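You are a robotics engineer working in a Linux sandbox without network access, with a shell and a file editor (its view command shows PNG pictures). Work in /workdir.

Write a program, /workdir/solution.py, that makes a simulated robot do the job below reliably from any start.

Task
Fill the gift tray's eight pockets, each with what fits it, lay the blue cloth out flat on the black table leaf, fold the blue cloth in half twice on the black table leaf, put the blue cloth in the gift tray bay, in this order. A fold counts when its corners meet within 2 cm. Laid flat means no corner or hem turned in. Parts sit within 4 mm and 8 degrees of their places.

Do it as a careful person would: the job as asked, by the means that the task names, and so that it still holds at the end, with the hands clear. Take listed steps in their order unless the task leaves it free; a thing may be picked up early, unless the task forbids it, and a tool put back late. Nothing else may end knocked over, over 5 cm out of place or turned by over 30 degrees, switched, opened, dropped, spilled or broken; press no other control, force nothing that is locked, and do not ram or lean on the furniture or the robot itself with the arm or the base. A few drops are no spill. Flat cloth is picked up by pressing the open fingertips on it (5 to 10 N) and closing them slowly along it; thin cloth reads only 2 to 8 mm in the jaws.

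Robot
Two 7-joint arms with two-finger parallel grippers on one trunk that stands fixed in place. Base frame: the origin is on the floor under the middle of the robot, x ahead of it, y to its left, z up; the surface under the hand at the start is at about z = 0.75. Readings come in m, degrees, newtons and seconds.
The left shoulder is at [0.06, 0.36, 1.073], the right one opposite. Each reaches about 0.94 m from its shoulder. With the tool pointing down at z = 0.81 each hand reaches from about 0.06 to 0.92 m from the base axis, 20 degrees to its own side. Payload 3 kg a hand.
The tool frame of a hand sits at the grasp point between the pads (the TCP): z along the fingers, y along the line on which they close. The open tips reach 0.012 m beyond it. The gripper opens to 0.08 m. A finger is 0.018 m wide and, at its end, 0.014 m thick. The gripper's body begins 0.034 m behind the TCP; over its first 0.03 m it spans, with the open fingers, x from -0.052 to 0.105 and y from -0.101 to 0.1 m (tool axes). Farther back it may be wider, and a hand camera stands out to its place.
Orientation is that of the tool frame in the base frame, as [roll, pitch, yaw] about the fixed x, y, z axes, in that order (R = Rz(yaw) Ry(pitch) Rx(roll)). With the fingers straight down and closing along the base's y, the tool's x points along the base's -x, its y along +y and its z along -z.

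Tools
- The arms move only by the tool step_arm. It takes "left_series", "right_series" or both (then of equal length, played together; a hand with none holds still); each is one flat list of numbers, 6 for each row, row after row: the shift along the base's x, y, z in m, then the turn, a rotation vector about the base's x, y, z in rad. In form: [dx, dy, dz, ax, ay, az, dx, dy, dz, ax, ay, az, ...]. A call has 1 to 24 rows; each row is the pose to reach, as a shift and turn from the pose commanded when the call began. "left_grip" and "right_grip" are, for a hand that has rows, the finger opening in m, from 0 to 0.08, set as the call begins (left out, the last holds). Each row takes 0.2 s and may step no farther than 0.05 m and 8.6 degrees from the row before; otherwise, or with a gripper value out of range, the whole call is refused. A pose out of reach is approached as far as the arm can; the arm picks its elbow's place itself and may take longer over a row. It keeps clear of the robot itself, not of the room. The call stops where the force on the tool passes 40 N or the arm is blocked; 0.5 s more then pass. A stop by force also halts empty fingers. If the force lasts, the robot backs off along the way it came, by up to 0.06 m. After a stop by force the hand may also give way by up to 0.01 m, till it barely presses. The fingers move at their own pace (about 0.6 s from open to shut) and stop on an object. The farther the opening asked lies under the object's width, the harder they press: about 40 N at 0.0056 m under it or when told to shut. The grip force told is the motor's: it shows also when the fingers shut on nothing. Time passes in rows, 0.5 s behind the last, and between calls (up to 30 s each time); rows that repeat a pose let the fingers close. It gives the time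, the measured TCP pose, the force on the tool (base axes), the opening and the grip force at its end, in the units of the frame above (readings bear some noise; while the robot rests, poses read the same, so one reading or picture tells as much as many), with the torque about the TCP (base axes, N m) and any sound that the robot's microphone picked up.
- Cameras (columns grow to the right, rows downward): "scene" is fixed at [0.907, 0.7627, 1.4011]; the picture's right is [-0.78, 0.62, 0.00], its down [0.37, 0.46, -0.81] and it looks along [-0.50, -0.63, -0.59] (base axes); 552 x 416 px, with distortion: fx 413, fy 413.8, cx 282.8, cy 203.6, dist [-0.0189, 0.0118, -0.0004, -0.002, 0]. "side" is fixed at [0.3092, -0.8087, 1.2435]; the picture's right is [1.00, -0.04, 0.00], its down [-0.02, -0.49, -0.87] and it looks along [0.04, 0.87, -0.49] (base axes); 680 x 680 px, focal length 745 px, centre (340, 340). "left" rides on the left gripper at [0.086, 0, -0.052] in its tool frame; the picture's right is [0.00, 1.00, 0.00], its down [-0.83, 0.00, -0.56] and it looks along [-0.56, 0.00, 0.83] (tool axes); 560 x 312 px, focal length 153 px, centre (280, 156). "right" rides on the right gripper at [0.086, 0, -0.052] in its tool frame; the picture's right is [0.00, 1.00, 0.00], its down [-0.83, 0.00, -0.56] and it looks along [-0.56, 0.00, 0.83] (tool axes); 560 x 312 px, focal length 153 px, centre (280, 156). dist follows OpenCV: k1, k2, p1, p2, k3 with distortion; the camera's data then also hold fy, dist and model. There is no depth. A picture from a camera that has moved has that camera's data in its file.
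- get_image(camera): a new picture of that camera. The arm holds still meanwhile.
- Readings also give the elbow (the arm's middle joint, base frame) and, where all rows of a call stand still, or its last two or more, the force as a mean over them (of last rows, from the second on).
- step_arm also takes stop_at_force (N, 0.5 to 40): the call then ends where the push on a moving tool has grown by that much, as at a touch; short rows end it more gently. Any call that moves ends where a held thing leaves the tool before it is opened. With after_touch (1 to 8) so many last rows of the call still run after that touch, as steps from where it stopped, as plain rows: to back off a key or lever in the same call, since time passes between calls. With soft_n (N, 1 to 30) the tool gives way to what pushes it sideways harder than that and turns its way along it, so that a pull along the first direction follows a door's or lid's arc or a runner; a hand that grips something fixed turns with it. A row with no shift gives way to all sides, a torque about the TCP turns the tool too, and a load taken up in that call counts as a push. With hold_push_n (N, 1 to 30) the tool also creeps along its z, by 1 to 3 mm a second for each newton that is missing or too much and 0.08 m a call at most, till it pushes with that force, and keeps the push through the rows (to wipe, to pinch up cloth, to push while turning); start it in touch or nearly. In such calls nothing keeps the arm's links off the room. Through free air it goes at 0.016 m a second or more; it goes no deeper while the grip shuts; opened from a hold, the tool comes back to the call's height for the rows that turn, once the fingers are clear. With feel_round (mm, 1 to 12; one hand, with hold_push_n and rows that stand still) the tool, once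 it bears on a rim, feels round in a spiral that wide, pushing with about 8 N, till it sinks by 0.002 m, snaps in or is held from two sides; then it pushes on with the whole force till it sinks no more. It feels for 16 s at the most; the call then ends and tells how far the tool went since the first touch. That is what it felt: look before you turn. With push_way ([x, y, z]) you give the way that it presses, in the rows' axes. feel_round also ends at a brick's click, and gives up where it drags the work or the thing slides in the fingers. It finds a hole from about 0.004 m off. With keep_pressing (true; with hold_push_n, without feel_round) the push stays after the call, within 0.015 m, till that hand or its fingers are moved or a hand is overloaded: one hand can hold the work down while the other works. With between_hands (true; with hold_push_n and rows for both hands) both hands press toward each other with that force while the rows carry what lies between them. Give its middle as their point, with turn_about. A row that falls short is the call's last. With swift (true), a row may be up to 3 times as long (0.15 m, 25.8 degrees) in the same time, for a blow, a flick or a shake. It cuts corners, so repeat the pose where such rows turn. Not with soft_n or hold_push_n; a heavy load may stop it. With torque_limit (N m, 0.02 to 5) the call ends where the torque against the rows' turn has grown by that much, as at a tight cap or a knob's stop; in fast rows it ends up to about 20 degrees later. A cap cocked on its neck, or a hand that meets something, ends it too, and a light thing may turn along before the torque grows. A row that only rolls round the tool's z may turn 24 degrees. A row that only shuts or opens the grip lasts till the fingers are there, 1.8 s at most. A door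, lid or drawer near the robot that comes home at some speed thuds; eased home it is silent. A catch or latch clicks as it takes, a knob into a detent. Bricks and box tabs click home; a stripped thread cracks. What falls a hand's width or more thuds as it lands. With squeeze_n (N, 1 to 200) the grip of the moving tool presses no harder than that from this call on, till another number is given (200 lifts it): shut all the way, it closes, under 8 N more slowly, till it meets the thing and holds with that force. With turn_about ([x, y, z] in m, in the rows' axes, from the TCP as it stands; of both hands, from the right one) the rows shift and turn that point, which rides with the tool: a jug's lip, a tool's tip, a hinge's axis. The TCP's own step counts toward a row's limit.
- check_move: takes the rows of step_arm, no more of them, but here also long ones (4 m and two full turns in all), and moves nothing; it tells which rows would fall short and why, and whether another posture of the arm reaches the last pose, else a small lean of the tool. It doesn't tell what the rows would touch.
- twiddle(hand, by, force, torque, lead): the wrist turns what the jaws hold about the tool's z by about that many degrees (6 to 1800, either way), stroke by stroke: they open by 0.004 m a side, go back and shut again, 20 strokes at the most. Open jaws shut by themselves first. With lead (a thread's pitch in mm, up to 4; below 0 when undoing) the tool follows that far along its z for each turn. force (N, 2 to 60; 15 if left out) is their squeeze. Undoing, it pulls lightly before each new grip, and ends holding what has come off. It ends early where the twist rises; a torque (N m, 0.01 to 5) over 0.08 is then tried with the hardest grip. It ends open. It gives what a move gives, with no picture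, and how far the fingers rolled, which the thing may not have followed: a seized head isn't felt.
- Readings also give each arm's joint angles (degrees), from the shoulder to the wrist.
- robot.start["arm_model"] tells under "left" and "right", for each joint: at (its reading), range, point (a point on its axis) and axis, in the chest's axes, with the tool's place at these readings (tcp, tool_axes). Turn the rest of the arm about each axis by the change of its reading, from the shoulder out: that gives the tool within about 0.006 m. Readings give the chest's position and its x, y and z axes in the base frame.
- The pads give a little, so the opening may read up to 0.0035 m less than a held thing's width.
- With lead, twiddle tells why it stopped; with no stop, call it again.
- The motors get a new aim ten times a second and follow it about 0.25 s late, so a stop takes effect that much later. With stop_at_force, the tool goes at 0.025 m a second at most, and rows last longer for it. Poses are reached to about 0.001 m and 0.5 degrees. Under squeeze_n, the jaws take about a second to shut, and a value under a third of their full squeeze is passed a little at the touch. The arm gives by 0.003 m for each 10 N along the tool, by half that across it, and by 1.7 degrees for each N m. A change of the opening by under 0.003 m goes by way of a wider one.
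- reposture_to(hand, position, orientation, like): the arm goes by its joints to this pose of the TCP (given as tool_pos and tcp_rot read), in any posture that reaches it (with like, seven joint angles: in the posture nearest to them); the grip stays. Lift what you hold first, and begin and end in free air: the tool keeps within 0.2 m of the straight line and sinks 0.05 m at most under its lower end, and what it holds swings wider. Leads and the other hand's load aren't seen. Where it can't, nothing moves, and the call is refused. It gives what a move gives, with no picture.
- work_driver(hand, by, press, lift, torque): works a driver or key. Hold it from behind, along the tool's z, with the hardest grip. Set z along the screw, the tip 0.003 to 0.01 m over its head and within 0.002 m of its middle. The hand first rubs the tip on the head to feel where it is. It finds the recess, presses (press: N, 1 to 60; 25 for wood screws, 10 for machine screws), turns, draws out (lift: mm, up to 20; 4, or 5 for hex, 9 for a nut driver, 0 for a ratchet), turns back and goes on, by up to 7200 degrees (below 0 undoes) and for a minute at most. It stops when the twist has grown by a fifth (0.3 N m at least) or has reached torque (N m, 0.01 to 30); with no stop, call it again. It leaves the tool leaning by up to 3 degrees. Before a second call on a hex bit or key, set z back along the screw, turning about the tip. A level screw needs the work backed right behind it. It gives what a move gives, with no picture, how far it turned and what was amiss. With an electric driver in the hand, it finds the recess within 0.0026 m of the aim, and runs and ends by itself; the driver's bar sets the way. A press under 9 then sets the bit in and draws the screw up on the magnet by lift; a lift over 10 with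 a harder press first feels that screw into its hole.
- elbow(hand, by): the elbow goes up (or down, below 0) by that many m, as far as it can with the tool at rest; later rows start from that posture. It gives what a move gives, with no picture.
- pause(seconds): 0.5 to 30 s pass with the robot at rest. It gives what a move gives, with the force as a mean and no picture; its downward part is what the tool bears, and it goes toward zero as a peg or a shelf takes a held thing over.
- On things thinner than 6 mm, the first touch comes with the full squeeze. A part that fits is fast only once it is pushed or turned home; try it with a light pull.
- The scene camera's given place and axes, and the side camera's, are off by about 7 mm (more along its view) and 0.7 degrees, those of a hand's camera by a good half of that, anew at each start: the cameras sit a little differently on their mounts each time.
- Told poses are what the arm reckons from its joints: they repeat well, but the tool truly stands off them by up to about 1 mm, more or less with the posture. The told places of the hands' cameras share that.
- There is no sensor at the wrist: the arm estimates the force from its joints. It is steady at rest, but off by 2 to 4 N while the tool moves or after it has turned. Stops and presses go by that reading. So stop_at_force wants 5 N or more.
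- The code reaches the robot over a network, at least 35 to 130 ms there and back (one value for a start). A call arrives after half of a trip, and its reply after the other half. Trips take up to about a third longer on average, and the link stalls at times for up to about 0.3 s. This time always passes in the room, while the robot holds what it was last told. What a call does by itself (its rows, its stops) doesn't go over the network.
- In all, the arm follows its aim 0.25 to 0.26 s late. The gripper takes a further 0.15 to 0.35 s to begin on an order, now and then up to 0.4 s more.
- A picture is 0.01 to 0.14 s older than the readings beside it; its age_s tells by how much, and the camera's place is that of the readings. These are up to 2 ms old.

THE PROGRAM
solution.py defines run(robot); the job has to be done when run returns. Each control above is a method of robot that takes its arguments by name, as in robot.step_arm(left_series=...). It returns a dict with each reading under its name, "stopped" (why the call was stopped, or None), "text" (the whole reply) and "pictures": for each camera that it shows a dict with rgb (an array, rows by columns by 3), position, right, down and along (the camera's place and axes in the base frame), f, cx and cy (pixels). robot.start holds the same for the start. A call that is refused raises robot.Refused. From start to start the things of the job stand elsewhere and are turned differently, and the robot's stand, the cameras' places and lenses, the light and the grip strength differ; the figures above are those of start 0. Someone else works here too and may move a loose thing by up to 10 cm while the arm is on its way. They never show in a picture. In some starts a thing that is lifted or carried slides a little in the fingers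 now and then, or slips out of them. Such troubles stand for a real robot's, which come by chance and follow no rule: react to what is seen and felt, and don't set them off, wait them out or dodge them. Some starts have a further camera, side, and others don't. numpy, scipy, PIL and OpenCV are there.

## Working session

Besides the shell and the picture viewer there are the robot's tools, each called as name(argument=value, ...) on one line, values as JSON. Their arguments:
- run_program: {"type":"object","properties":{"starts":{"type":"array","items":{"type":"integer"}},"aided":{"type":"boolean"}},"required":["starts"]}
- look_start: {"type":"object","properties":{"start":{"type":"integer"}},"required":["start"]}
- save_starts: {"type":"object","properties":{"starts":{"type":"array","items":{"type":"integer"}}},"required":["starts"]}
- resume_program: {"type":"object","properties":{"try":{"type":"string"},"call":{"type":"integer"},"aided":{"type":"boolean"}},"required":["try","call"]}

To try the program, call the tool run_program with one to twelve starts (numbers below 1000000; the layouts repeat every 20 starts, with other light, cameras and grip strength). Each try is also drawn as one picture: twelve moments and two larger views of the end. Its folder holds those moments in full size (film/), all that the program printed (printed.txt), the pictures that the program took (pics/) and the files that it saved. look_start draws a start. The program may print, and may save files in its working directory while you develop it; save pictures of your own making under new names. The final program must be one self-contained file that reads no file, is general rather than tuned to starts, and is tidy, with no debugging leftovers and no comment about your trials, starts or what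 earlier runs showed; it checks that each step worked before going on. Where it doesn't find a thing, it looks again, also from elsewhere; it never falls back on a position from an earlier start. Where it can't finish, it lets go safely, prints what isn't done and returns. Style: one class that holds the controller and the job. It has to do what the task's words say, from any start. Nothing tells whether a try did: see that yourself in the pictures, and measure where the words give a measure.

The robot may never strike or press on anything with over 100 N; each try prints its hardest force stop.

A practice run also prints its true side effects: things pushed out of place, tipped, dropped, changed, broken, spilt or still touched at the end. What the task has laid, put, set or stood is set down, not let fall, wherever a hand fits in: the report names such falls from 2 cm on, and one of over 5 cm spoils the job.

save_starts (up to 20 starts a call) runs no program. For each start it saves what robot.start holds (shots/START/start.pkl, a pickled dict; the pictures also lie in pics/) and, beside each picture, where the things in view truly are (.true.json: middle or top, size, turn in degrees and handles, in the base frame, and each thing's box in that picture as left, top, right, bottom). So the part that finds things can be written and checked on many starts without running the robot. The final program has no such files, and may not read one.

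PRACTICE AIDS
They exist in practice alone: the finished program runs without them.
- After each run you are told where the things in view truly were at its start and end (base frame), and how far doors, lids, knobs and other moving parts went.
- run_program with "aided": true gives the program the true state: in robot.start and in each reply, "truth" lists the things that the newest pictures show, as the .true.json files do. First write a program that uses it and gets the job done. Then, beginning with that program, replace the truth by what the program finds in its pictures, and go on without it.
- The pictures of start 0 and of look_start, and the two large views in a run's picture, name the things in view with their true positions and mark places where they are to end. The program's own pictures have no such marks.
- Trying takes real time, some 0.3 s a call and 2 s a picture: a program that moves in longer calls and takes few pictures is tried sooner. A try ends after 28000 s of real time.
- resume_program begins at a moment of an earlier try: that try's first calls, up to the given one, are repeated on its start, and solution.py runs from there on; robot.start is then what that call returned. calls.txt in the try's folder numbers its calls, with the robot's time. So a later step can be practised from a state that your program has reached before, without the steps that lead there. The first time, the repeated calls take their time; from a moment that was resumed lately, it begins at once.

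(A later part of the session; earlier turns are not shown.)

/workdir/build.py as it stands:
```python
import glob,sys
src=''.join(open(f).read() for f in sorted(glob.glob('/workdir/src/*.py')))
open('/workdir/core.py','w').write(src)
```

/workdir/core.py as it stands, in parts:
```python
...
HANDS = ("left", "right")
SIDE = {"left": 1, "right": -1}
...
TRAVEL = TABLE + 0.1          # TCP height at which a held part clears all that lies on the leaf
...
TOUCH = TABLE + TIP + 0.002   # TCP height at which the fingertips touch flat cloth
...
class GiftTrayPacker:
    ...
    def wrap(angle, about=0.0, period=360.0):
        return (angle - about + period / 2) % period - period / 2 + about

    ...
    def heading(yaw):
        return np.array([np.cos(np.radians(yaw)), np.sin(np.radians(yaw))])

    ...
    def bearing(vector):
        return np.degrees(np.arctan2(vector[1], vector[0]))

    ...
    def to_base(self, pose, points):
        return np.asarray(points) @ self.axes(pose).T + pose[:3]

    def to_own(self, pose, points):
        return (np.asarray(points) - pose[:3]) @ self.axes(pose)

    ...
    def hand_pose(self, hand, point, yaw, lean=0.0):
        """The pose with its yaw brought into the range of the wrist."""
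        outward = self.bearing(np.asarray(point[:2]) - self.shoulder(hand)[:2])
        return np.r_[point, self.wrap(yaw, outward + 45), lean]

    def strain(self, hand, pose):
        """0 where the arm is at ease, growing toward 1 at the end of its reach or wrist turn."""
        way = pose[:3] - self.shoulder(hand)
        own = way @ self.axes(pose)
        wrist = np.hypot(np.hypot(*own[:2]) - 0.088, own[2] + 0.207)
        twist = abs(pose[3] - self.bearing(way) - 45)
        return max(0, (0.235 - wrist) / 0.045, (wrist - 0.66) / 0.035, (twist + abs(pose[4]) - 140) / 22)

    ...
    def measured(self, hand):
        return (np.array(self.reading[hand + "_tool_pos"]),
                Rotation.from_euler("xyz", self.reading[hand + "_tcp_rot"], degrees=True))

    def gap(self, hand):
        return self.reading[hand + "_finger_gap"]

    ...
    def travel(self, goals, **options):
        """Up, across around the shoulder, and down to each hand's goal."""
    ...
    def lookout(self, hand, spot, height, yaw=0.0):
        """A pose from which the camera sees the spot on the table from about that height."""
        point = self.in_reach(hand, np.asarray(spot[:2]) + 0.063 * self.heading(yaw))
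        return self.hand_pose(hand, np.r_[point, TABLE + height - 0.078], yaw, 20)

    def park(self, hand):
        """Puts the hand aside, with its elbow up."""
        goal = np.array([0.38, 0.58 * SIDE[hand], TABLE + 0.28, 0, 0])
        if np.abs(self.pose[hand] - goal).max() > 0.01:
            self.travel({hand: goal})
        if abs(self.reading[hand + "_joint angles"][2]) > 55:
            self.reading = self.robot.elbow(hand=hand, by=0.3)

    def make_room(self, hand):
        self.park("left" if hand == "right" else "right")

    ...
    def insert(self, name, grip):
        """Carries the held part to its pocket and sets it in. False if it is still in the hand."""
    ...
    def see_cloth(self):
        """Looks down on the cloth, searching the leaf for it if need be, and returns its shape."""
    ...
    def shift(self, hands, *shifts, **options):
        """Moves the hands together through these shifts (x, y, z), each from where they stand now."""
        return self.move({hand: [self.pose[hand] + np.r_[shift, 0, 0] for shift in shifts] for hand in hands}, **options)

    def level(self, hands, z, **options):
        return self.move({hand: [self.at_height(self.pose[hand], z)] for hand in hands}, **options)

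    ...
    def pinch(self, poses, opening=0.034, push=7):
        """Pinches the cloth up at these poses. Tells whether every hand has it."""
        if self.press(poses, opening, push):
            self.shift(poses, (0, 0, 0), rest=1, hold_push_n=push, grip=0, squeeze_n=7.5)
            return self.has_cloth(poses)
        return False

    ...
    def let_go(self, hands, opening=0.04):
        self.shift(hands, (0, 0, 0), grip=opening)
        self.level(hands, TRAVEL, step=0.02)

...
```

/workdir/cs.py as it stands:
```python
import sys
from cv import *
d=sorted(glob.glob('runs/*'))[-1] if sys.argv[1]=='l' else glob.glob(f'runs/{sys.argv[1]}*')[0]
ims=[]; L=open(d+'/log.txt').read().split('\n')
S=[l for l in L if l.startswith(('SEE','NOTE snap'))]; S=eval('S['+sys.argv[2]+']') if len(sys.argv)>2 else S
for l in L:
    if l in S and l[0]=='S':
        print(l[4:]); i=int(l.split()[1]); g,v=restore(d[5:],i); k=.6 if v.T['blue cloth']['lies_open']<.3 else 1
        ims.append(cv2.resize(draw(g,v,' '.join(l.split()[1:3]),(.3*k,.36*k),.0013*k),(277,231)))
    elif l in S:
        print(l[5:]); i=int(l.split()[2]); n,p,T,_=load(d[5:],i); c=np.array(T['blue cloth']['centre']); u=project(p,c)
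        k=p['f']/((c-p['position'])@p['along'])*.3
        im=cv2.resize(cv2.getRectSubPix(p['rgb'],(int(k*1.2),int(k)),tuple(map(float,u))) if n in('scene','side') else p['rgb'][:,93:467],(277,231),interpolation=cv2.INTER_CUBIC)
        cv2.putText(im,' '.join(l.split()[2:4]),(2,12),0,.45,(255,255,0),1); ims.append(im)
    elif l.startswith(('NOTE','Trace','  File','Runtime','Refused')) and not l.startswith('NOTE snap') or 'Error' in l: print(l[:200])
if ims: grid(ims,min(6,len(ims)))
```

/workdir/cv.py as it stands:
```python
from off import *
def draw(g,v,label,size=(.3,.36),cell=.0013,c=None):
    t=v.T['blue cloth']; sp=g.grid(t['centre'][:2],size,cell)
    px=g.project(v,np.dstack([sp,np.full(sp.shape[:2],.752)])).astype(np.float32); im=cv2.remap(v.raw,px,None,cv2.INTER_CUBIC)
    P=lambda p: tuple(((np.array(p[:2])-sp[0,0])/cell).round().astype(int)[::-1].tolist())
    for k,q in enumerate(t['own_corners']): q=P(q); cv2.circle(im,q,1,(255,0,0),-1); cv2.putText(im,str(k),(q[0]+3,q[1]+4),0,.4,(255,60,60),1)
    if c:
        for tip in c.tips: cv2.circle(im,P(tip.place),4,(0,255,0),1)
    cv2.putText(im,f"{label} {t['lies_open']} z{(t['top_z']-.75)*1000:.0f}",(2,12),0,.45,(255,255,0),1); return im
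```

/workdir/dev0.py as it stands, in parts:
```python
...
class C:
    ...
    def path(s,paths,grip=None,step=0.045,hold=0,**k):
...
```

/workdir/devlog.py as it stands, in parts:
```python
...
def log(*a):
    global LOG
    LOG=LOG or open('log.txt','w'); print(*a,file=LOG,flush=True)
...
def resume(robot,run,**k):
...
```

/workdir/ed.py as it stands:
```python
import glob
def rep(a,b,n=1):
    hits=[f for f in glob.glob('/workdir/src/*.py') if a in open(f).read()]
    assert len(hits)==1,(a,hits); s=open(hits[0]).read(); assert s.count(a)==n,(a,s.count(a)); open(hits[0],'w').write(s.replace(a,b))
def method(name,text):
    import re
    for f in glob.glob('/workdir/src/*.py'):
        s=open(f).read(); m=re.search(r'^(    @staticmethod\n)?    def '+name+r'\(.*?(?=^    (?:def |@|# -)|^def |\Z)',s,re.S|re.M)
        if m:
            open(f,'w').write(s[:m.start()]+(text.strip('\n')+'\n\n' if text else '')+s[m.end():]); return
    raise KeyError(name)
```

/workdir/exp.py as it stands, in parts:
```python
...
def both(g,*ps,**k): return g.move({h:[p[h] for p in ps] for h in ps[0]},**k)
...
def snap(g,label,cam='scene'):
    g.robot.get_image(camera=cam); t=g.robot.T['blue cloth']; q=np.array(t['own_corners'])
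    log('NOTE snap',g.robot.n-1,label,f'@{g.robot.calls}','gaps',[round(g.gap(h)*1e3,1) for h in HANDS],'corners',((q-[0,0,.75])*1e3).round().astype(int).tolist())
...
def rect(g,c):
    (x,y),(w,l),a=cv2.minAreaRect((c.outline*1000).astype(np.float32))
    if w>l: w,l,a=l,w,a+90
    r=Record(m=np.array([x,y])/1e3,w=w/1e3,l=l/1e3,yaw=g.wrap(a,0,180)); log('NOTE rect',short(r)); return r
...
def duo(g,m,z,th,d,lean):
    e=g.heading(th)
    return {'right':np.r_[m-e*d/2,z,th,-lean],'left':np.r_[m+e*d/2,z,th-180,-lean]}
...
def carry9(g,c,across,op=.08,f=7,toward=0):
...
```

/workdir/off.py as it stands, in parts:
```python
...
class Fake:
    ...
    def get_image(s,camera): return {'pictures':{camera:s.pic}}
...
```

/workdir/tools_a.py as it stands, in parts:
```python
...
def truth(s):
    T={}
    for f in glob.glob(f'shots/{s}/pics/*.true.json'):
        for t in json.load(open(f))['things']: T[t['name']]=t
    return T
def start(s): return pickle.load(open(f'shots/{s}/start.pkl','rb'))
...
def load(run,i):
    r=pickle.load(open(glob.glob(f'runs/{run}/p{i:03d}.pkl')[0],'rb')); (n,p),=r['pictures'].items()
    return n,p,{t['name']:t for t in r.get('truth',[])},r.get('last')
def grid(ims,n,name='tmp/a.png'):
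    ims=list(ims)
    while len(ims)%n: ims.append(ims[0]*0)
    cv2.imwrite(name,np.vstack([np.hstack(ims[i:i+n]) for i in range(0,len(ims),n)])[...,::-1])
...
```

View /workdir/tmp/a.png

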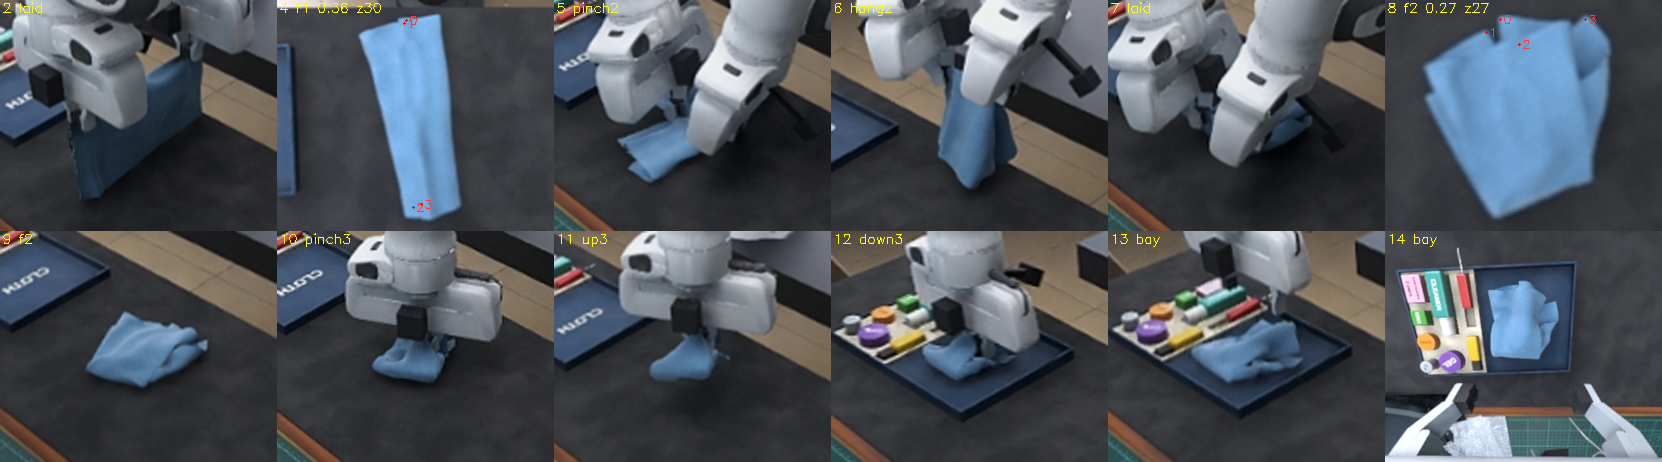

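```bash
cd /workdir && grep '^      \.' runs/033*/log.txt | sed -n 4,12p | cut -c1-420; python3 - <<'EOF'
from tools_a import *
for r,i in (('033_start32',1),('033_start32',2),('031_start32',1),('031_start32',3)):
    l=load(r,i)[3]; print({k:v for k,v in l.items() if 'elbow' in k or 'joint' in k or 'tool_pos' in k})
EOF
python3 -c "
from tools_a import *
grid([load('033_start32',1)[1]['rgb'],load('031_start32',3)[1]['rgb']],2)"
```

```text
      . 5 582.0 l [0.587, 0.0115, 0.8243] F[-1.8, 0.8, -0.8] g0.0361 r [0.3866, 0.0167, 0.8239] F[-0.9, 0.2, 2.1] g0.0365 {'right_grip': 0.036, 'left_grip': 0.036}  
      . 6 583.2 l [0.5867, 0.0126, 0.7684] F[-1.2, -0.7, 0.1] g0.0361 r [0.3873, 0.0173, 0.7691] F[-0.5, 0.6, 1.7] g0.0365   
      . 7 585.3 l [0.5878, 0.012, 0.7636] F[-2.4, 2.7, 7.9] g0.0361 r [0.3873, 0.0168, 0.764] F[-2.2, 0.2, 0.9] g0.0355 {'hold_push_n': 7}  
      . 8 589.3 l [0.5874, 0.0116, 0.7636] F[-1.0, 0.9, 7.3] g0.0019 r [0.3872, 0.0177, 0.7636] F[-0.1, 0.1, 8.2] g0.0022 {'hold_push_n': 7, 'squeeze_n': 7.5, 'right_grip': 0.0, 'left_grip': 0.0}  
      . 9 592.3 l [0.5849, -0.0673, 0.8747] F[-2.3, -0.1, -3.1] g0.0019 r [0.3852, -0.0676, 0.8781] F[0.1, 1.0, 0.6] g0.0022   
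      . 11 593.2 l [0.5848, -0.0668, 0.8742] F[-1.8, -0.6, -1.8] g0.0019 r [0.3853, -0.0806, 0.8762] F[-1.9, 1.2, 1.2] g0.0022   
      . 13 594.5 l [0.5848, -0.0668, 0.8742] F[-1.4, -0.1, -2.1] g0.0359 r [0.3852, -0.0804, 0.8762] F[-1.3, 0.5, 1.5] g0.0362 {'right_grip': 0.036, 'left_grip': 0.036}  
      . 14 599.9 l [0.5883, 0.0701, 0.7759] F[-2.0, -1.9, 0.5] g0.0359 r [0.3887, 0.073, 0.7751] F[-3.0, 0.0, 1.6] g0.0362   
      . 15 601.2 l [0.5885, 0.0965, 0.7667] F[-0.7, -0.9, -1.5] g0.0359 r [0.3892, 0.1009, 0.7658] F[-1.3, -0.7, 1.5] g0.0362   
{'left_tool_pos': [0.5849, -0.0673, 0.8747], 'left_joint angles': [163.9, -88.3, -90.3, 91.5, -88.3, 89.8, 74.2], 'left_elbow': [0.3861, 0.3682, 1.0817], 'right_tool_pos': [0.3852, -0.0676, 0.8781], 'right_joint angles': [7.5, 3.0, 33.9, 149.4, -3.1, 28.2, 45.6], 'right_elbow': [0.138, -0.303, 1.385], "left joints allow a turn about the tool's z of": [280.0, -40.0], "right joints allow a turn about the tool's z of": [70.0, -290.0]}
{'left_tool_pos': [0.5848, -0.0668, 0.8742], 'left_joint angles': [163.9, -88.3, -90.4, 91.5, -88.3, 89.8, 74.2], 'left_elbow': [0.3861, 0.3682, 1.0817], 'right_tool_pos': [0.3853, -0.0806, 0.8762], 'right_joint angles': [6.8, 2.0, 33.5, 151.0, -1.9, 27.5, 43.5], 'right_elbow': [0.1338, -0.3051, 1.386], "left joints allow a turn about the tool's z of": [280.0, -40.0], "right joints allow a turn about the tool's z of": [70.0, -250.0]}
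{'left_tool_pos': [0.5846, -0.0527, 0.8959], 'left_joint angles': [163.8, -66.3, -105.7, 94.9, -66.9, 73.6, 71.0], 'left_elbow': [0.369, 0.3669, 1.1802], 'right_tool_pos': [0.3856, -0.0499, 0.8993], 'right_joint angles': [9.0, 1.1, 34.5, 146.9, -1.1, 32.2, 45.8], 'right_elbow': [0.126, -0.302, 1.3881], "left joints allow a turn about the tool's z of": [280.0, -40.0], "right joints allow a turn about the tool's z of": [70.0, -250.0]}
{'left_tool_pos': [0.4904, 0.0596, 0.7657], 'left_joint angles': [37.3, 30.0, 0.1, 130.8, 51.0, 15.6, -102.1], 'left_elbow': [0.2432, 0.2208, 1.305], 'right_tool_pos': [0.488, -0.0274, 0.766], 'right_joint angles': [-0.1, 37.7, 30.2, 130.8, -27.3, 10.0, -39.1], 'right_elbow': [0.3099, -0.319, 1.28], "left joints allow a turn about the tool's z of": [190.0, -230.0], "right joints allow a turn about the tool's z of": [30.0, -200.0]}
```

View /workdir/tmp/a.png

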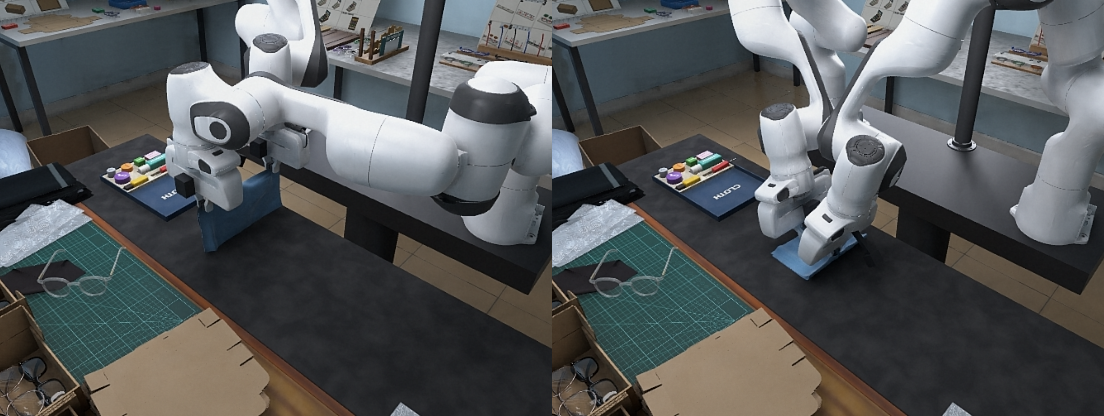

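```bash
cd /workdir && grep -B1 STOP runs/033*/log.txt | cut -c1-420; cat > solution.py <<'EOF'
import sys; sys.path.insert(0,'/workdir')
from exp import *
def run(robot):
    g=resume(robot,'022'); J=lambda:' '.join(str(np.round(g.reading[h+'_joint angles']).astype(int).tolist()) for h in HANDS)
    for x,y in ((.34,-.05),(.34,.15),(.48,.05),(.62,-.05),(.62,.15)):
      m=np.array([x,y]); z=.86 if x>.55 else .79
      for d,lean in ((.2,0),(.092,15)):
        out=[]
        for s in (-1,1):
            for h in HANDS: g.park(h)
            g.travel(duo(g,m,z,90,.22,lean),grip=.06); ok=both(g,duo(g,m,z,90,d,lean),step=.02); last=None
            for th in 90+s*np.arange(15,76,15) if ok else []:
                if not both(g,*[duo(g,m,z,th-s*k,d,lean) for k in (10,5,0)],step=.02): break
                last=th
                if abs(th-90)==45: j=J()
            log('NOTE',x,y,d,last,g.reading['stopped'] or '',j if last and abs(last-90)>=45 else J())
EOF
```

```text
NOTE pinch True 0.0137 0.0023
      . 30 633.7 l [0.4737, -0.0199, 0.7641] F[-1.8, 1.5, -0.2] g0.0014 r [0.496, -0.1073, 0.7646] F[0.8, -2.6, 2.2] g0.002 {'squeeze_n': 30, 'left_grip': 0.0, 'right_grip': 0.0} STOP stopped in row 1 (left hand): the force on the tool passed its limit at 40 N (the readings are from after the stop); the commanded pose is now the measured one {'stops so far': '1, the hardest at 40 N', 'stopped in row 1 (left hand)': '
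```

resume_program(try="028_start32", call=336, aided=false)

```text
start 32: the program ran to its end; ended at 1014 s after 200 calls; force stops 0; side effects: none; picture: runs/034_start32/film.png
truly, at the start (base frame, m): gift tray middle [0.501, -0.36, 0.758], turned 4.0 degrees; cleaner bottle middle [0.574, 0.398, 0.763], turned -68.0 degrees; mini driver middle [0.422, 0.249, 0.758], turned 171.0 degrees; lens brush middle [0.559, 0.121, 0.759], turned 51.0 degrees; gel pot middle [0.525, 0.209, 0.761], turned -134.0 degrees; pad pot middle [0.589, 0.215, 0.76], turned 103.0 degrees; screw vial middle [0.674, 0.18, 0.763], turned -15.0 degrees; hook box middle [0.663, 0.254, 0.759], turned 111.0 degrees; wax cube middle [0.402, 0.418, 0.761], turned 31.0 degrees; blue cloth middle [0.502, -0.055, 0.764], its own corners [[0.474, 0.041, 0.751], [0.483, -0.073, 0.752], [0.484, -0.156, 0.751], [0.592, 0.008, 0.751]], 34% lying open; black table leaf top [0.518, 0.0, 0.75], turned -90.0 degrees; gift tray bay top [0.497, -0.301, 0.753], turned 4.0 degrees; box near end wall middle [0.746, 0.166, 0.806], turned to 3.0 degrees (shut 0.0, open 90.0); box near end wall middle [0.745, 0.164, 0.803], turned to 0.0 degrees (shut 0.0, open 90.0); corner tab middle [0.741, 0.119, 0.807], turned to 5.0 degrees (shut 0.0, open 90.0); corner tab middle [0.754, 0.212, 0.805], turned to 0.0 degrees (shut 0.0, open 90.0)
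truly, at the end (base frame, m): gift tray middle [0.501, -0.365, 0.758], turned 2.0 degrees; cleaner bottle middle [0.467, -0.442, 0.767], turned 2.0 degrees; mini driver middle [0.429, -0.404, 0.766], turned -179.0 degrees; lens brush middle [0.553, -0.4, 0.763], turned 2.0 degrees; gel pot middle [0.566, -0.443, 0.765], turned -57.0 degrees; pad pot middle [0.528, -0.48, 0.764], turned 91.0 degrees; screw vial middle [0.572, -0.484, 0.767], turned -27.0 degrees; hook box middle [0.442, -0.483, 0.763], turned 2.0 degrees; wax cube middle [0.487, -0.482, 0.765], turned 2.0 degrees; blue cloth middle [0.488, 0.017, 0.751], its own corners [[0.367, 0.143, 0.751], [0.368, -0.101, 0.753], [0.604, -0.107, 0.751], [0.61, 0.138, 0.751]], 97% lying open; black table leaf top [0.518, 0.0, 0.75], turned -90.0 degrees; gift tray bay top [0.499, -0.306, 0.753], turned 2.0 degrees; corner tab middle [0.741, 0.119, 0.807], turned to 5.0 degrees (shut 0.0, open 90.0); corner tab middle [0.741, 0.116, 0.804], turned to 0.0 degrees (shut 0.0, open 90.0); box near end wall middle [0.746, 0.166, 0.806], turned to 3.0 degrees (shut 0.0, open 90.0); box near end wall middle [0.745, 0.164, 0.803], turned to 0.0 degrees (shut 0.0, open 90.0)
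truly, parts that move: box near end wall turns from 0 (shut) to 90 (open) degrees: 3 at the start, 3 to 3 on the way, 3 at the end; box near end wall turns from 0 (shut) to 90 (open) degrees: 0 at the start, 0 to 0 on the way, 0 at the end; corner tab turns from 0 (shut) to 90 (open) degrees: 5 at the start, 0 to 5 on the way, 5 at the end; corner tab turns from 0 (shut) to 90 (open) degrees: 0 at the start, 0 to 0 on the way, 0 at the end; box near end wall turns from 0 (shut) to 90 (open) degrees: 3 at the start, 3 to 90 on the way, 3 at the end; left temple arm turns from 85 (shut) to 0 (open) degrees: -0 at the start, -0 to -0 on the way, -0 at the end; lid ear turns from 0 (shut) to 90 (open) degrees: 90 at the start, 0 to 90 on the way, 0 at the end; lid ear turns from 0 (shut) to 90 (open) degrees: 90 at the start, 90 to 90 on the way, 90 at the end
```

```bash
cd /workdir && python3 cs.py l | sed 's/, / /g;s/NOTE //'
```

```text
0.34 -0.05 0.2 15  [12 26 27 137 -31 23 -69] [43 8 4 168 -6 4 8]
0.34 -0.05 0.2 135  [22 18 29 153 -36 14 40] [53 17 -15 150 16 14 -112]
0.34 -0.05 0.092 15  [43 23 6 137 33 23 -116] [135 -54 -110 156 -111 43 73]
0.34 -0.05 0.092 None stopped in row 24 (right hand): the arm was blocked; the commanded pose is now the measured one [24 20 28 152 25 -1 -63] [42 14 9 153 80 7 -116]
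0.34 0.15 0.2 15  [-28 18 38 155 -48 15 -78] [48 23 14 139 -16 19 31]
0.34 0.15 0.2 165  [-1 6 15 174 -66 2 35] [48 30 3 123 -4 27 -81]
0.34 0.15 0.092 45  [17 32 0 127 -154 -31 38] [103 34 -31 132 61 10 -25]
0.34 0.15 0.092 135  [-46 26 58 161 -123 16 85] [78 34 -23 119 51 36 -119]
0.48 0.05 0.2 15  [148 -50 -124 123 -64 43 -68] [55 23 -9 139 11 19 -9]
0.48 0.05 0.2 150  [148 -34 -124 144 -67 33 34] [59 38 -24 115 26 34 -117]
0.48 0.05 0.092 15  [-16 38 42 127 -20 29 -97] [58 29 -8 134 41 4 -34]
0.48 0.05 0.092 165  [-70 -50 118 139 98 37 -75] [157 -66 -117 111 -57 51 -67]
0.62 -0.05 0.2 15  [-4 52 42 85 -39 56 -87] [33 19 -7 128 5 33 -22]
0.62 -0.05 0.2 150  [-7 34 43 116 -37 44 11] [27 37 -7 97 6 46 -118]
0.62 -0.05 0.092 15  [0 51 38 87 -17 54 -97] [-6 27 31 127 -24 17 -3]
0.62 -0.05 0.092 135  [14 31 21 116 -24 21 8] [7 38 17 97 4 52 -116]
0.62 0.15 0.2 15  [-5 34 18 106 -14 41 -114] [14 39 31 101 -26 48 13]
0.62 0.15 0.2 150  [-47 31 61 133 -47 40 4] [20 59 26 63 -25 64 -90]
0.62 0.15 0.092 15  [-44 64 70 103 -51 64 -92] [43 38 -1 101 3 26 -5]
0.62 0.15 0.092 150  [-40 32 52 132 -51 22 7] [46 57 -17 63 32 68 -113]
```

```bash
cd /workdir && python3 - <<'EOF'
from tools_a import *
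s=start(0)
for h in ('left','right'):
    m=s['arm_model'][h]
    print(h,{k:v for k,v in m.items() if k!='joints'})
    for j in m['joints']: print('  ',list(j.values()))
for i in range(20):
    T=truth(i); t=T['gift tray']; c=T['blue cloth']; print(i,'leaf',T['black table leaf'].get('top',T['black table leaf'].get('centre'))[0],'tray',t['centre'][:2],t['yaw'],'cloth',c['centre'][:2])
EOF
```

```text
left {'at': [4.01, -16.82, 5.13, 148.6, 1.99, 48.1, 7.53], 'range': [[-164.0, 164.0], [-99.0, 99.0], [-164.0, 164.0], [6.0, 174.0], [-164.0, 164.0], [-33.0, 179.0], [-209.0, 119.0]], 'point': [[0.06, 0.36, 0.0], [0.06, 0.36, 0.0], [-0.0312, 0.3664, 0.3025], [0.0468, 0.3535, 0.3263], [0.3845, 0.3056, 0.1316], [0.3845, 0.3056, 0.1316], [0.4719, 0.2939, 0.0247]], 'axis': [[0.0, 0.0, -1.0], [0.07, 0.9975, 0.0], [0.2886, -0.0202, -0.9572], [0.1551, 0.9876, 0.0259], [-0.7386, 0.0985, 0.6669], [0.1322, 0.9912, 0.0], [-0.0013, 0.0002, 1.0]], 'slides': [False, False, False, False, False, False, False], 'tcp': [0.472, 0.2939, -0.0753], 'tool_axes': [[-1.0, 0.0011, -0.0013], [0.0011, 1.0, -0.0002], [0.0013, -0.0002, -1.0]]}Traceback (most recent call last):
  File "<stdin>", line 6, in <module>
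KeyError: 'joints'
```

```bash
cd /workdir && python3 - <<'EOF'
from tools_a import *
s=start(0)
m=s['arm_model']['right']; print(m['range'],m['axis'])
for i in range(20):
    T=truth(i); t=T['gift tray']; c=T['blue cloth']; l=T['black table leaf']; print(i,[v for k,v in l.items() if k in('top','centre','top_centre')][0][0],*t['centre'][:2],t['yaw'],'|',*c['centre'][:2],end=' ;; ')
EOF
```

```text
[[-164.0, 164.0], [-99.0, 99.0], [-164.0, 164.0], [6.0, 174.0], [-164.0, 164.0], [-33.0, 179.0], [-209.0, 119.0]] [[0.0, 0.0, 1.0], [-0.2462, 0.9692, 0.0], [-0.0426, -0.0108, 0.999], [-0.3215, 0.9469, -0.0035], [0.8474, 0.2861, -0.4473], [-0.3198, 0.9475, 0.0001], [0.0001, 0.0001, -1.0]]
0 0.418 0.382 -0.228 -7.0 | 0.392 0.049 ;; 1 0.618 0.601 -0.296 -176.0 | 0.561 0.006 ;; 2 0.518 0.501 -0.394 -176.0 | 0.475 -0.06 ;; 3 0.518 0.48 -0.348 6.0 | 0.566 -0.02 ;; 4 0.468 0.431 -0.321 2.0 | 0.447 0.013 ;; 5 0.468 0.426 -0.285 166.0 | 0.46 0.022 ;; 6 0.418 0.389 -0.338 3.0 | 0.452 0.026 ;; 7 0.418 0.396 -0.46 0.0 | 0.386 -0.037 ;; 8 0.518 0.495 -0.509 -173.0 | 0.494 -0.054 ;; 9 0.468 0.436 -0.423 -3.0 | 0.468 -0.099 ;; 10 0.468 0.44 -0.283 9.0 | 0.435 0.018 ;; 11 0.618 0.606 -0.419 -2.0 | 0.574 -0.157 ;; 12 0.518 0.501 -0.36 4.0 | 0.502 -0.055 ;; 13 0.418 0.389 -0.384 1.0 | 0.467 -0.064 ;; 14 0.418 0.384 -0.36 -4.0 | 0.377 -0.046 ;; 15 0.418 0.399 -0.26 -2.0 | 0.386 0.024 ;; 16 0.568 0.533 -0.348 0.0 | 0.553 0.01 ;; 17 0.368 0.315 -0.347 -2.0 | 0.299 -0.014 ;; 18 0.468 0.461 -0.395 -1.0 | 0.475 -0.079 ;; 19 0.568 0.58 -0.331 87.0 | 0.56 -0.078 ;; 
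```

```bash
cd /workdir && python3 - <<'EOF'
from ed import *
rep("self.wrap(yaw, outward + 45)","self.wrap(yaw, outward - 45 * SIDE[hand])")
rep("abs(pose[3] - self.bearing(way) - 45)","abs(pose[3] - self.bearing(way) + 45 * SIDE[hand])")
EOF
python3 build.py; cat >> exp.py <<'EOF'
def duo(g,m,z,th,d,lean=0):
    e=g.heading(th)
    return {'right':np.r_[m-e*d/2,z,th,0],'left':np.r_[m+e*d/2,z,th-180,-lean]}
def arclay(g,W,hang,s1=.045,drag=.05,lab='hang',z1=.012):
    s0=s1-hang-drag; hs=list(W(0,0))
    g.level(hs,TOUCH+hang-.02,step=.015); ok=both(g,W(s0,TOUCH+hang+.03),step=.015,rest=2); snap(g,lab)
    ok2=both(g,*[W(s0+hang*np.sin(a)+drag*a/np.pi*2,TOUCH+z1+(hang-z1)*np.cos(a)) for a in np.radians(np.arange(0,91,10))],step=.02); assert ok and ok2
def wipe(g,W,op,z1,zw,s1=.045):
    hs=list(W(0,0)); g.shift(hs,(0,0,0),grip=op); snap(g,'opened')
    both(g,W(s1+op/2-.005,TOUCH+z1),W(s1+op*.8,TOUCH+zw+.003),W(s1+op*.95,TOUCH+zw),step=.008)
    g.shift(hs,(0,0,0),rest=3,hold_push_n=5); g.level(hs,TRAVEL,step=.02)
def fold1r(g,c,op=.036,inset=.02,off=.0035):
    q=c.Q[np.argsort(c.Q[:,1])]; a,b=q[:2].mean(0),q[2:].mean(0); th=g.bearing(b-a); d=np.linalg.norm(b-a)-2*inset
    ok=g.pinch(duo(g,(a+b)/2-off*g.heading(th-90),TOUCH,th,d),op); log('NOTE pinch',ok,g.gap('left'),g.gap('right')); assert ok
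    W=lambda s,z:duo(g,g.spot+s*g.heading(45),z,135,d)
    arclay(g,W,.11,lab='hang1',z1=.007); wipe(g,W,op,.007,.002)
def fold2r(g,c,op=.066,f=7,lean=16,d=.1,sq=30,off=.008):
    r=rect(g,c); th=g.wrap(r.yaw,45,180); m=r.m-g.heading(th-90)*off-.003*g.heading(th)
    g.travel(duo(g,m,TRAVEL,th,.22,lean),grip=op); both(g,duo(g,m,TRAVEL,th,d,lean),step=.015)
    ok=g.pinch(duo(g,m,TOUCH,th,d,lean),op,f); log('NOTE pinch',ok,g.gap('left'),g.gap('right')); assert ok
    g.shift(HANDS,(0,0,0),rest=1,grip=0,squeeze_n=sq,hold_push_n=4); snap(g,'pinch2')
    W=lambda s,z:duo(g,g.spot+s*g.heading(-45),z,45,d,lean)
    arclay(g,W,.1,lab='hang2',z1=.014); wipe(g,W,op,.014,.008); both(g,duo(g,g.spot,TRAVEL,70,.3))
EOF
cat > solution.py <<'EOF'
import sys; sys.path.insert(0,'/workdir')
from exp import *
def run(robot):
    g=resume(robot,'022'); c=g.see_cloth('0'); g.spot=np.array([g.leaf[0],.02])
    fold1r(g,c); c=g.see_cloth('f1')
    fold2r(g,c); c=g.see_cloth('f2'); snap(g,'f2')
    carry9(g,c,-45,toward=.01)
EOF
```

```text
(no output)
```

resume_program(try="028_start32", call=336, aided=true)

```text
start 32: the program ran to its end; ended at 686 s after 59 calls; force stops 0; side effects: none; picture: runs/035_start32/film.png
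truly, at the start (base frame, m): gift tray middle [0.501, -0.36, 0.758], turned 4.0 degrees; cleaner bottle middle [0.574, 0.398, 0.763], turned -68.0 degrees; mini driver middle [0.422, 0.249, 0.758], turned 171.0 degrees; lens brush middle [0.559, 0.121, 0.759], turned 51.0 degrees; gel pot middle [0.525, 0.209, 0.761], turned -134.0 degrees; pad pot middle [0.589, 0.215, 0.76], turned 103.0 degrees; screw vial middle [0.674, 0.18, 0.763], turned -15.0 degrees; hook box middle [0.663, 0.254, 0.759], turned 111.0 degrees; wax cube middle [0.402, 0.418, 0.761], turned 31.0 degrees; blue cloth middle [0.502, -0.055, 0.764], its own corners [[0.474, 0.041, 0.751], [0.483, -0.073, 0.752], [0.484, -0.156, 0.751], [0.592, 0.008, 0.751]], 34% lying open; black table leaf top [0.518, 0.0, 0.75], turned -90.0 degrees; gift tray bay top [0.497, -0.301, 0.753], turned 4.0 degrees; box near end wall middle [0.746, 0.166, 0.806], turned to 3.0 degrees (shut 0.0, open 90.0); box near end wall middle [0.745, 0.164, 0.803], turned to 0.0 degrees (shut 0.0, open 90.0); corner tab middle [0.741, 0.119, 0.807], turned to 5.0 degrees (shut 0.0, open 90.0); corner tab middle [0.754, 0.212, 0.805], turned to 0.0 degrees (shut 0.0, open 90.0)
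truly, at the end (base frame, m): gift tray middle [0.501, -0.365, 0.758], turned 2.0 degrees; cleaner bottle middle [0.467, -0.442, 0.767], turned 2.0 degrees; mini driver middle [0.429, -0.404, 0.766], turned -179.0 degrees; lens brush middle [0.553, -0.4, 0.763], turned 2.0 degrees; gel pot middle [0.566, -0.443, 0.765], turned -57.0 degrees; pad pot middle [0.528, -0.48, 0.764], turned 91.0 degrees; screw vial middle [0.572, -0.484, 0.767], turned -27.0 degrees; hook box middle [0.442, -0.483, 0.763], turned 2.0 degrees; wax cube middle [0.487, -0.482, 0.765], turned 2.0 degrees; blue cloth middle [0.5, -0.308, 0.767], its own corners [[0.464, -0.263, 0.755], [0.48, -0.249, 0.755], [0.482, -0.242, 0.755], [0.466, -0.249, 0.757]], 19% lying open; black table leaf top [0.518, 0.0, 0.75], turned -90.0 degrees; gift tray bay top [0.499, -0.306, 0.753], turned 2.0 degrees; left temple arm middle [0.75, -0.159, 0.779], turned to -0.0 degrees (shut 85.0, open 0.0); clear plastic bag middle [0.811, -0.387, 0.753], its own corners [[0.705, -0.352, 0.755], [0.714, -0.443, 0.751], [0.923, -0.422, 0.751], [0.914, -0.331, 0.755]], 100% lying open; clear plastic bag middle [0.813, -0.415, 0.758], its own corners [[0.703, -0.391, 0.759], [0.723, -0.481, 0.762], [0.927, -0.438, 0.753], [0.909, -0.348, 0.759]], 100% lying open; right temple arm middle [0.848, -0.248, 0.78], turned to 0.0 degrees (shut 88.0, open 0.0)
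truly, parts that move: box near end wall turns from 0 (shut) to 90 (open) degrees: 3 at the start, 3 to 3 on the way, 3 at the end; box near end wall turns from 0 (shut) to 90 (open) degrees: 0 at the start, 0 to 0 on the way, 0 at the end; corner tab turns from 0 (shut) to 90 (open) degrees: 5 at the start, 0 to 5 on the way, 5 at the end; corner tab turns from 0 (shut) to 90 (open) degrees: 0 at the start, 0 to 0 on the way, 0 at the end; box near end wall turns from 0 (shut) to 90 (open) degrees: 3 at the start, 3 to 3 on the way, 3 at the end; left temple arm turns from 85 (shut) to 0 (open) degrees: -0 at the start, -0 to -0 on the way, -0 at the end; right temple arm turns from 88 (shut) to 0 (open) degrees: 0 at the start, 0 to 0 on the way, 0 at the end
```

```bash
cd /workdir && python3 cs.py l 2:
```

```text
NOTE pinch True 0.002 0.002
snap 2 opened @14 gaps [36.0, 35.9] corners [[390, 61, 2], [571, -100, 8], [564, -107, 1], [391, 68, 1]]
3 f1 @20 0.5 0.538 top 17 sides [245  11 247   5] diag [245 248] z [3 7 1 1] tips 2:0.8 -:0.0 -:0.0 0:0.7
NOTE rect {m=[0.5291, 0.0215], w=0.1283, l=0.2543, yaw=48.27}
NOTE pinch True 0.0028 0.0034
snap 4 pinch2 @28 gaps [2.5, 3.1] corners [[420, 38, 3], [565, -75, 7], [560, -81, 1], [420, 49, 1]]
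snap 5 hang2 @31 gaps [2.5, 3.1] corners [[390, 65, 46], [411, 46, 33], [406, 54, 30], [398, 71, 31]]
snap 6 opened @34 gaps [65.6, 65.6] corners [[450, 9, 4], [450, 2, 1], [446, 18, 1], [447, 24, 4]]
7 f2 @41 0.28 0.307 top 28 sides [13 17 13 21] diag [24 22] z [5 1 2 4] tips -:0.4 -:2.0 -:6.2 2:3.8
snap 8 f2 @42 gaps [65.6, 79.6] corners [[462, 1, 5], [450, 2, 1], [447, 19, 2], [459, 22, 4]]
NOTE rect {m=[0.5347, 0.0061], w=0.1319, l=0.1409, yaw=43.31}
NOTE pinch True 0.0121
snap 9 pinch3 @48 gaps [65.6, 3.2] corners [[488, 22, 5], [470, 19, 1], [467, 34, 1], [480, 35, 3]]
snap 10 up3 @50 gaps [65.6, 3.4] corners [[493, 28, 51], [489, 40, 20], [478, 46, 38], [486, 39, 48]]
snap 11 down3 @53 gaps [65.6, 3.5] corners [[472, -266, 14], [481, -249, 5], [483, -243, 5], [474, -252, 7]]
snap 12 bay @57 gaps [65.6, 80.0] corners [[464, -263, 5], [480, -249, 5], [482, -242, 5], [466, -249, 7]]
snap 13 bay @59 gaps [65.6, 80.0] corners [[464, -263, 5], [480, -249, 5], [482, -242, 5], [466, -249, 7]]
```

View /workdir/tmp/a.png

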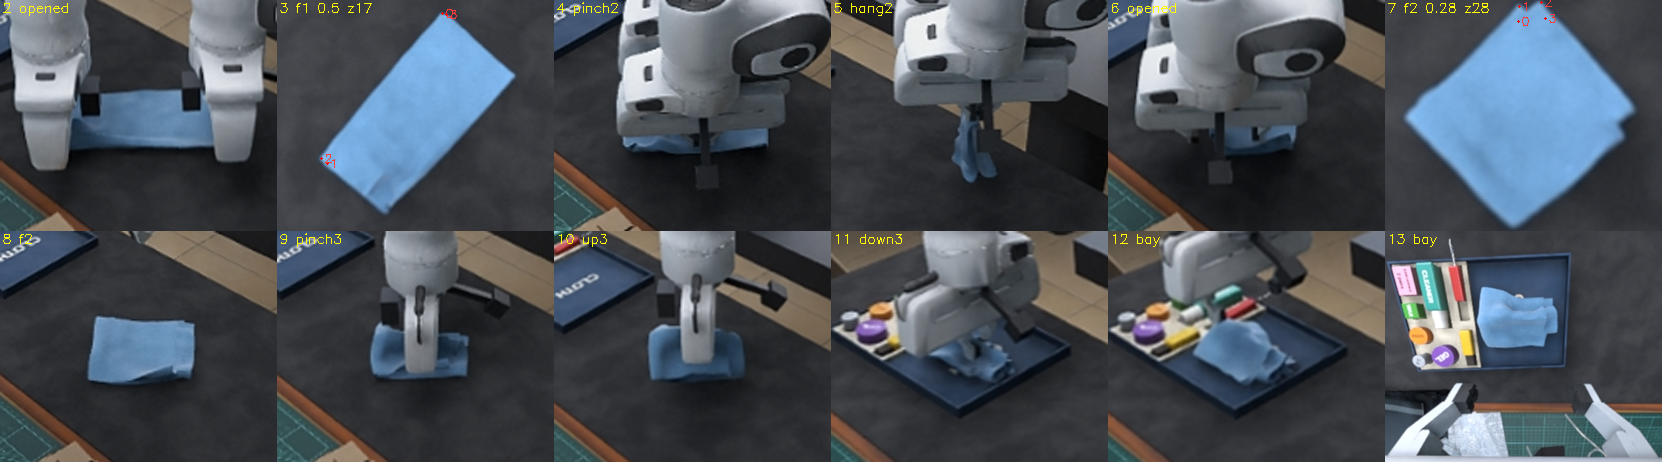

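```bash
cd /workdir && ls runs/022*/pics | head -5; cat >> exp.py <<'EOF'
def snap(g,label,cam='scene'):
    g.robot.get_image(camera=cam); t=g.robot.T['blue cloth']; q=np.array(t['own_corners']); y=getattr(g,'nyaw',0)
    o=g.to_own(np.r_[q.mean(0)[:2],TABLE,y,0],q)*1e3
    log('NOTE snap',g.robot.n-1,label,f'@{g.robot.calls}','gaps',[round(g.gap(h)*1e3,1) for h in HANDS],'s,t,z',*o.T.round().astype(int).tolist(),'max',round(np.linalg.norm(o[:,None]-o,axis=2).max()),'top',round((t['top_z']-.75)*1e3),t['lies_open'])
def fold2r(g,c,op=.066,f=7,lean=16,d=.1,sq=30,off=.008,z1=.005):
    r=rect(g,c); th=g.wrap(r.yaw,45,180); m=r.m-g.heading(th-90)*off-.003*g.heading(th); g.nyaw=th-90; snap(g,'strip')
    g.travel(duo(g,m,TRAVEL,th,.22,lean),grip=op); both(g,duo(g,m,TRAVEL,th,d,lean),step=.015)
    ok=g.pinch(duo(g,m,TOUCH,th,d,lean),op,f); log('NOTE pinch',ok,g.gap('left'),g.gap('right')); assert ok
    g.shift(HANDS,(0,0,0),rest=1,grip=0,squeeze_n=sq,hold_push_n=4); snap(g,'pinch2')
    log('NOTE hand s',[round((g.measured(h)[0][:2]-np.mean(g.robot.T['blue cloth']['own_corners'],0)[:2])@g.heading(th-90)*1e3) for h in HANDS])
    W=lambda s,z:duo(g,g.spot+s*g.heading(-45),z,45,d,lean); g.nyaw=-45
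    arclay(g,W,.1,lab='hang2',z1=z1); snap(g,'laid'); g.let_go(HANDS,.016); snap(g,'lifted'); both(g,duo(g,g.spot,TRAVEL,70,.3))
    return g.spot+.045*g.heading(-45)
def closeup(g,p,yaw,lab):
    g.make_room('right'); g.travel({'right':g.hand_pose('right',np.r_[p+.01*g.heading(yaw),TOUCH+.035],yaw)},grip=.08,rest=1); snap(g,lab,'right')
def carry1(g,p,yaw,z1=.005):
    h='right'; closeup(g,p-.03*g.heading(yaw),yaw,'close'); P=np.r_[p,TOUCH+.008,yaw,0]
    g.go(h,P+HOVER,grip=.05); g.go(h,P,step=.01); g.go(h,grip=0,squeeze_n=30); snap(g,'regrip')
    ty=g.wrap(g.tray[3],0,180); B=g.to_base(g.tray,[0,BAY_Y,0])[:2]; g.nyaw=ty
    W=lambda s,z:{h:np.r_[B+s*g.heading(ty),z+TRAY_FLOOR,ty+90,0]}
    arclay(g,W,.1,s1=.045,drag=.04,lab='hang3',z1=z1); snap(g,'laid'); g.let_go([h],.016)
    g.travel({h:g.lookout(h,B,.22)}); snap(g,'bay','right')
EOF
cat > solution.py <<'EOF'
import sys; sys.path.insert(0,'/workdir')
from exp import *
def run(robot):
    g=resume(robot,'022'); c=g.see_cloth('f1'); g.spot=np.array([g.leaf[0],.02])
    p=fold2r(g,c); c=g.see_cloth('f2'); snap(g,'f2')
    carry1(g,p,45)
EOF
```

```text
000_left.json
000_left.png
000_right.json
000_right.png
000_scene.json
```

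resume_program(try="035_start32", call=356, aided=true)

```text
start 32: the program ran to its end; ended at 691 s after 42 calls; force stops 0; side effects: none; picture: runs/036_start32/film.png
truly, at the start (base frame, m): gift tray middle [0.501, -0.36, 0.758], turned 4.0 degrees; cleaner bottle middle [0.574, 0.398, 0.763], turned -68.0 degrees; mini driver middle [0.422, 0.249, 0.758], turned 171.0 degrees; lens brush middle [0.559, 0.121, 0.759], turned 51.0 degrees; gel pot middle [0.525, 0.209, 0.761], turned -134.0 degrees; pad pot middle [0.589, 0.215, 0.76], turned 103.0 degrees; screw vial middle [0.674, 0.18, 0.763], turned -15.0 degrees; hook box middle [0.663, 0.254, 0.759], turned 111.0 degrees; wax cube middle [0.402, 0.418, 0.761], turned 31.0 degrees; blue cloth middle [0.502, -0.055, 0.764], its own corners [[0.474, 0.041, 0.751], [0.483, -0.073, 0.752], [0.484, -0.156, 0.751], [0.592, 0.008, 0.751]], 34% lying open; black table leaf top [0.518, 0.0, 0.75], turned -90.0 degrees; gift tray bay top [0.497, -0.301, 0.753], turned 4.0 degrees; box near end wall middle [0.746, 0.166, 0.806], turned to 3.0 degrees (shut 0.0, open 90.0); box near end wall middle [0.745, 0.164, 0.803], turned to 0.0 degrees (shut 0.0, open 90.0); corner tab middle [0.741, 0.119, 0.807], turned to 5.0 degrees (shut 0.0, open 90.0); corner tab middle [0.754, 0.212, 0.805], turned to 0.0 degrees (shut 0.0, open 90.0)
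truly, at the end (base frame, m): gift tray middle [0.501, -0.365, 0.758], turned 2.0 degrees; cleaner bottle middle [0.467, -0.442, 0.767], turned 2.0 degrees; mini driver middle [0.429, -0.404, 0.766], turned -179.0 degrees; lens brush middle [0.553, -0.4, 0.763], turned 2.0 degrees; gel pot middle [0.566, -0.443, 0.765], turned -57.0 degrees; pad pot middle [0.528, -0.48, 0.764], turned 91.0 degrees; screw vial middle [0.572, -0.484, 0.767], turned -27.0 degrees; hook box middle [0.442, -0.483, 0.763], turned 2.0 degrees; wax cube middle [0.487, -0.482, 0.765], turned 2.0 degrees; blue cloth middle [0.503, -0.309, 0.76], its own corners [[0.463, -0.373, 0.76], [0.448, -0.37, 0.756], [0.453, -0.379, 0.757], [0.45, -0.365, 0.763]], 25% lying open; black table leaf top [0.518, 0.0, 0.75], turned -90.0 degrees; gift tray bay top [0.499, -0.306, 0.753], turned 2.0 degrees; left temple arm middle [0.75, -0.159, 0.779], turned to -0.0 degrees (shut 85.0, open 0.0); clear plastic bag middle [0.811, -0.387, 0.753], its own corners [[0.705, -0.352, 0.755], [0.714, -0.443, 0.751], [0.923, -0.422, 0.751], [0.914, -0.331, 0.755]], 100% lying open; clear plastic bag middle [0.813, -0.415, 0.758], its own corners [[0.703, -0.391, 0.759], [0.723, -0.481, 0.762], [0.927, -0.438, 0.753], [0.909, -0.348, 0.759]], 100% lying open; clear plastic bag middle [0.815, -0.414, 0.755], its own corners [[0.704, -0.408, 0.754], [0.738, -0.492, 0.764], [0.932, -0.418, 0.753], [0.9, -0.333, 0.759]], 100% lying open
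truly, parts that move: box near end wall turns from 0 (shut) to 90 (open) degrees: 3 at the start, 3 to 3 on the way, 3 at the end; box near end wall turns from 0 (shut) to 90 (open) degrees: 0 at the start, 0 to 0 on the way, 0 at the end; corner tab turns from 0 (shut) to 90 (open) degrees: 5 at the start, 0 to 5 on the way, 5 at the end; corner tab turns from 0 (shut) to 90 (open) degrees: 0 at the start, 0 to 0 on the way, 0 at the end; box near end wall turns from 0 (shut) to 90 (open) degrees: 3 at the start, 3 to 3 on the way, 3 at the end; left temple arm turns from 85 (shut) to 0 (open) degrees: -0 at the start, -0 to -0 on the way, -0 at the end
```

```bash
cd /workdir && python3 cs.py l 1:
```

```text
NOTE rect {m=[0.5287, 0.0218], w=0.1284, l=0.2531, yaw=48.22}
snap 1 strip @5 gaps [36.0, 80.0] s,t,z [-122, 123, 123, -124] [-7, 10, 1, -3] [3, 7, 1, 1] max 248 top 17 0.5
NOTE pinch True 0.0024 0.0034
snap 2 pinch2 @13 gaps [2.6, 3.1] s,t,z [-89, 93, 93, -97] [-6, 7, -2, 0] [3, 7, 1, 1] max 190 top 26 0.38
NOTE hand s [-4, -5]
snap 3 hang2 @16 gaps [2.6, 3.1] s,t,z [-11, 15, 6, -11] [-2, -3, -4, 9] [47, 34, 32, 32] max 29 top 155 0.08
snap 4 laid @18 gaps [2.6, 3.1] s,t,z [1, 15, -5, -11] [1, -11, -1, 11] [3, 1, 2, 4] max 34 top 39 0.22
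snap 5 lifted @21 gaps [15.6, 16.1] s,t,z [0, 15, -5, -10] [1, -11, -1, 11] [3, 1, 2, 4] max 34 top 32 0.25
6 f2 @25 0.25 0.281 top 32 sides [19 23 13 15] diag [ 6 34] z [3 1 2 4] tips -:0.4 -:1.1 -:4.8
snap 7 f2 @26 gaps [15.6, 80.0] s,t,z [0, 15, -5, -10] [1, -11, -1, 11] [3, 1, 2, 4] max 34 top 32 0.25
snap 8 close @28 gaps [15.6, 80.0] s,t,z [0, 15, -5, -10] [1, -11, -1, 11] [3, 1, 2, 4] max 34 top 32 0.25
snap 9 regrip @32 gaps [15.6, 4.4] s,t,z [5, 12, -8, -9] [1, -11, -1, 11] [4, 1, 2, 4] max 30 top 31 0.24
snap 10 hang3 @36 gaps [15.6, 2.6] s,t,z [-18, 20, 22, -24] [-10, 6, 5, -1] [45, 16, 23, 33] max 50 top 152 0.08
snap 11 laid @38 gaps [15.6, 2.6] s,t,z [10, -6, -1, -3] [-2, 2, -6, 7] [7, 6, 7, 11] max 16 top 36 0.23
snap 12 bay @42 gaps [15.6, 15.6] s,t,z [9, -5, -1, -3] [-2, 2, -7, 7] [10, 6, 7, 13] max 16 top 35 0.25
```

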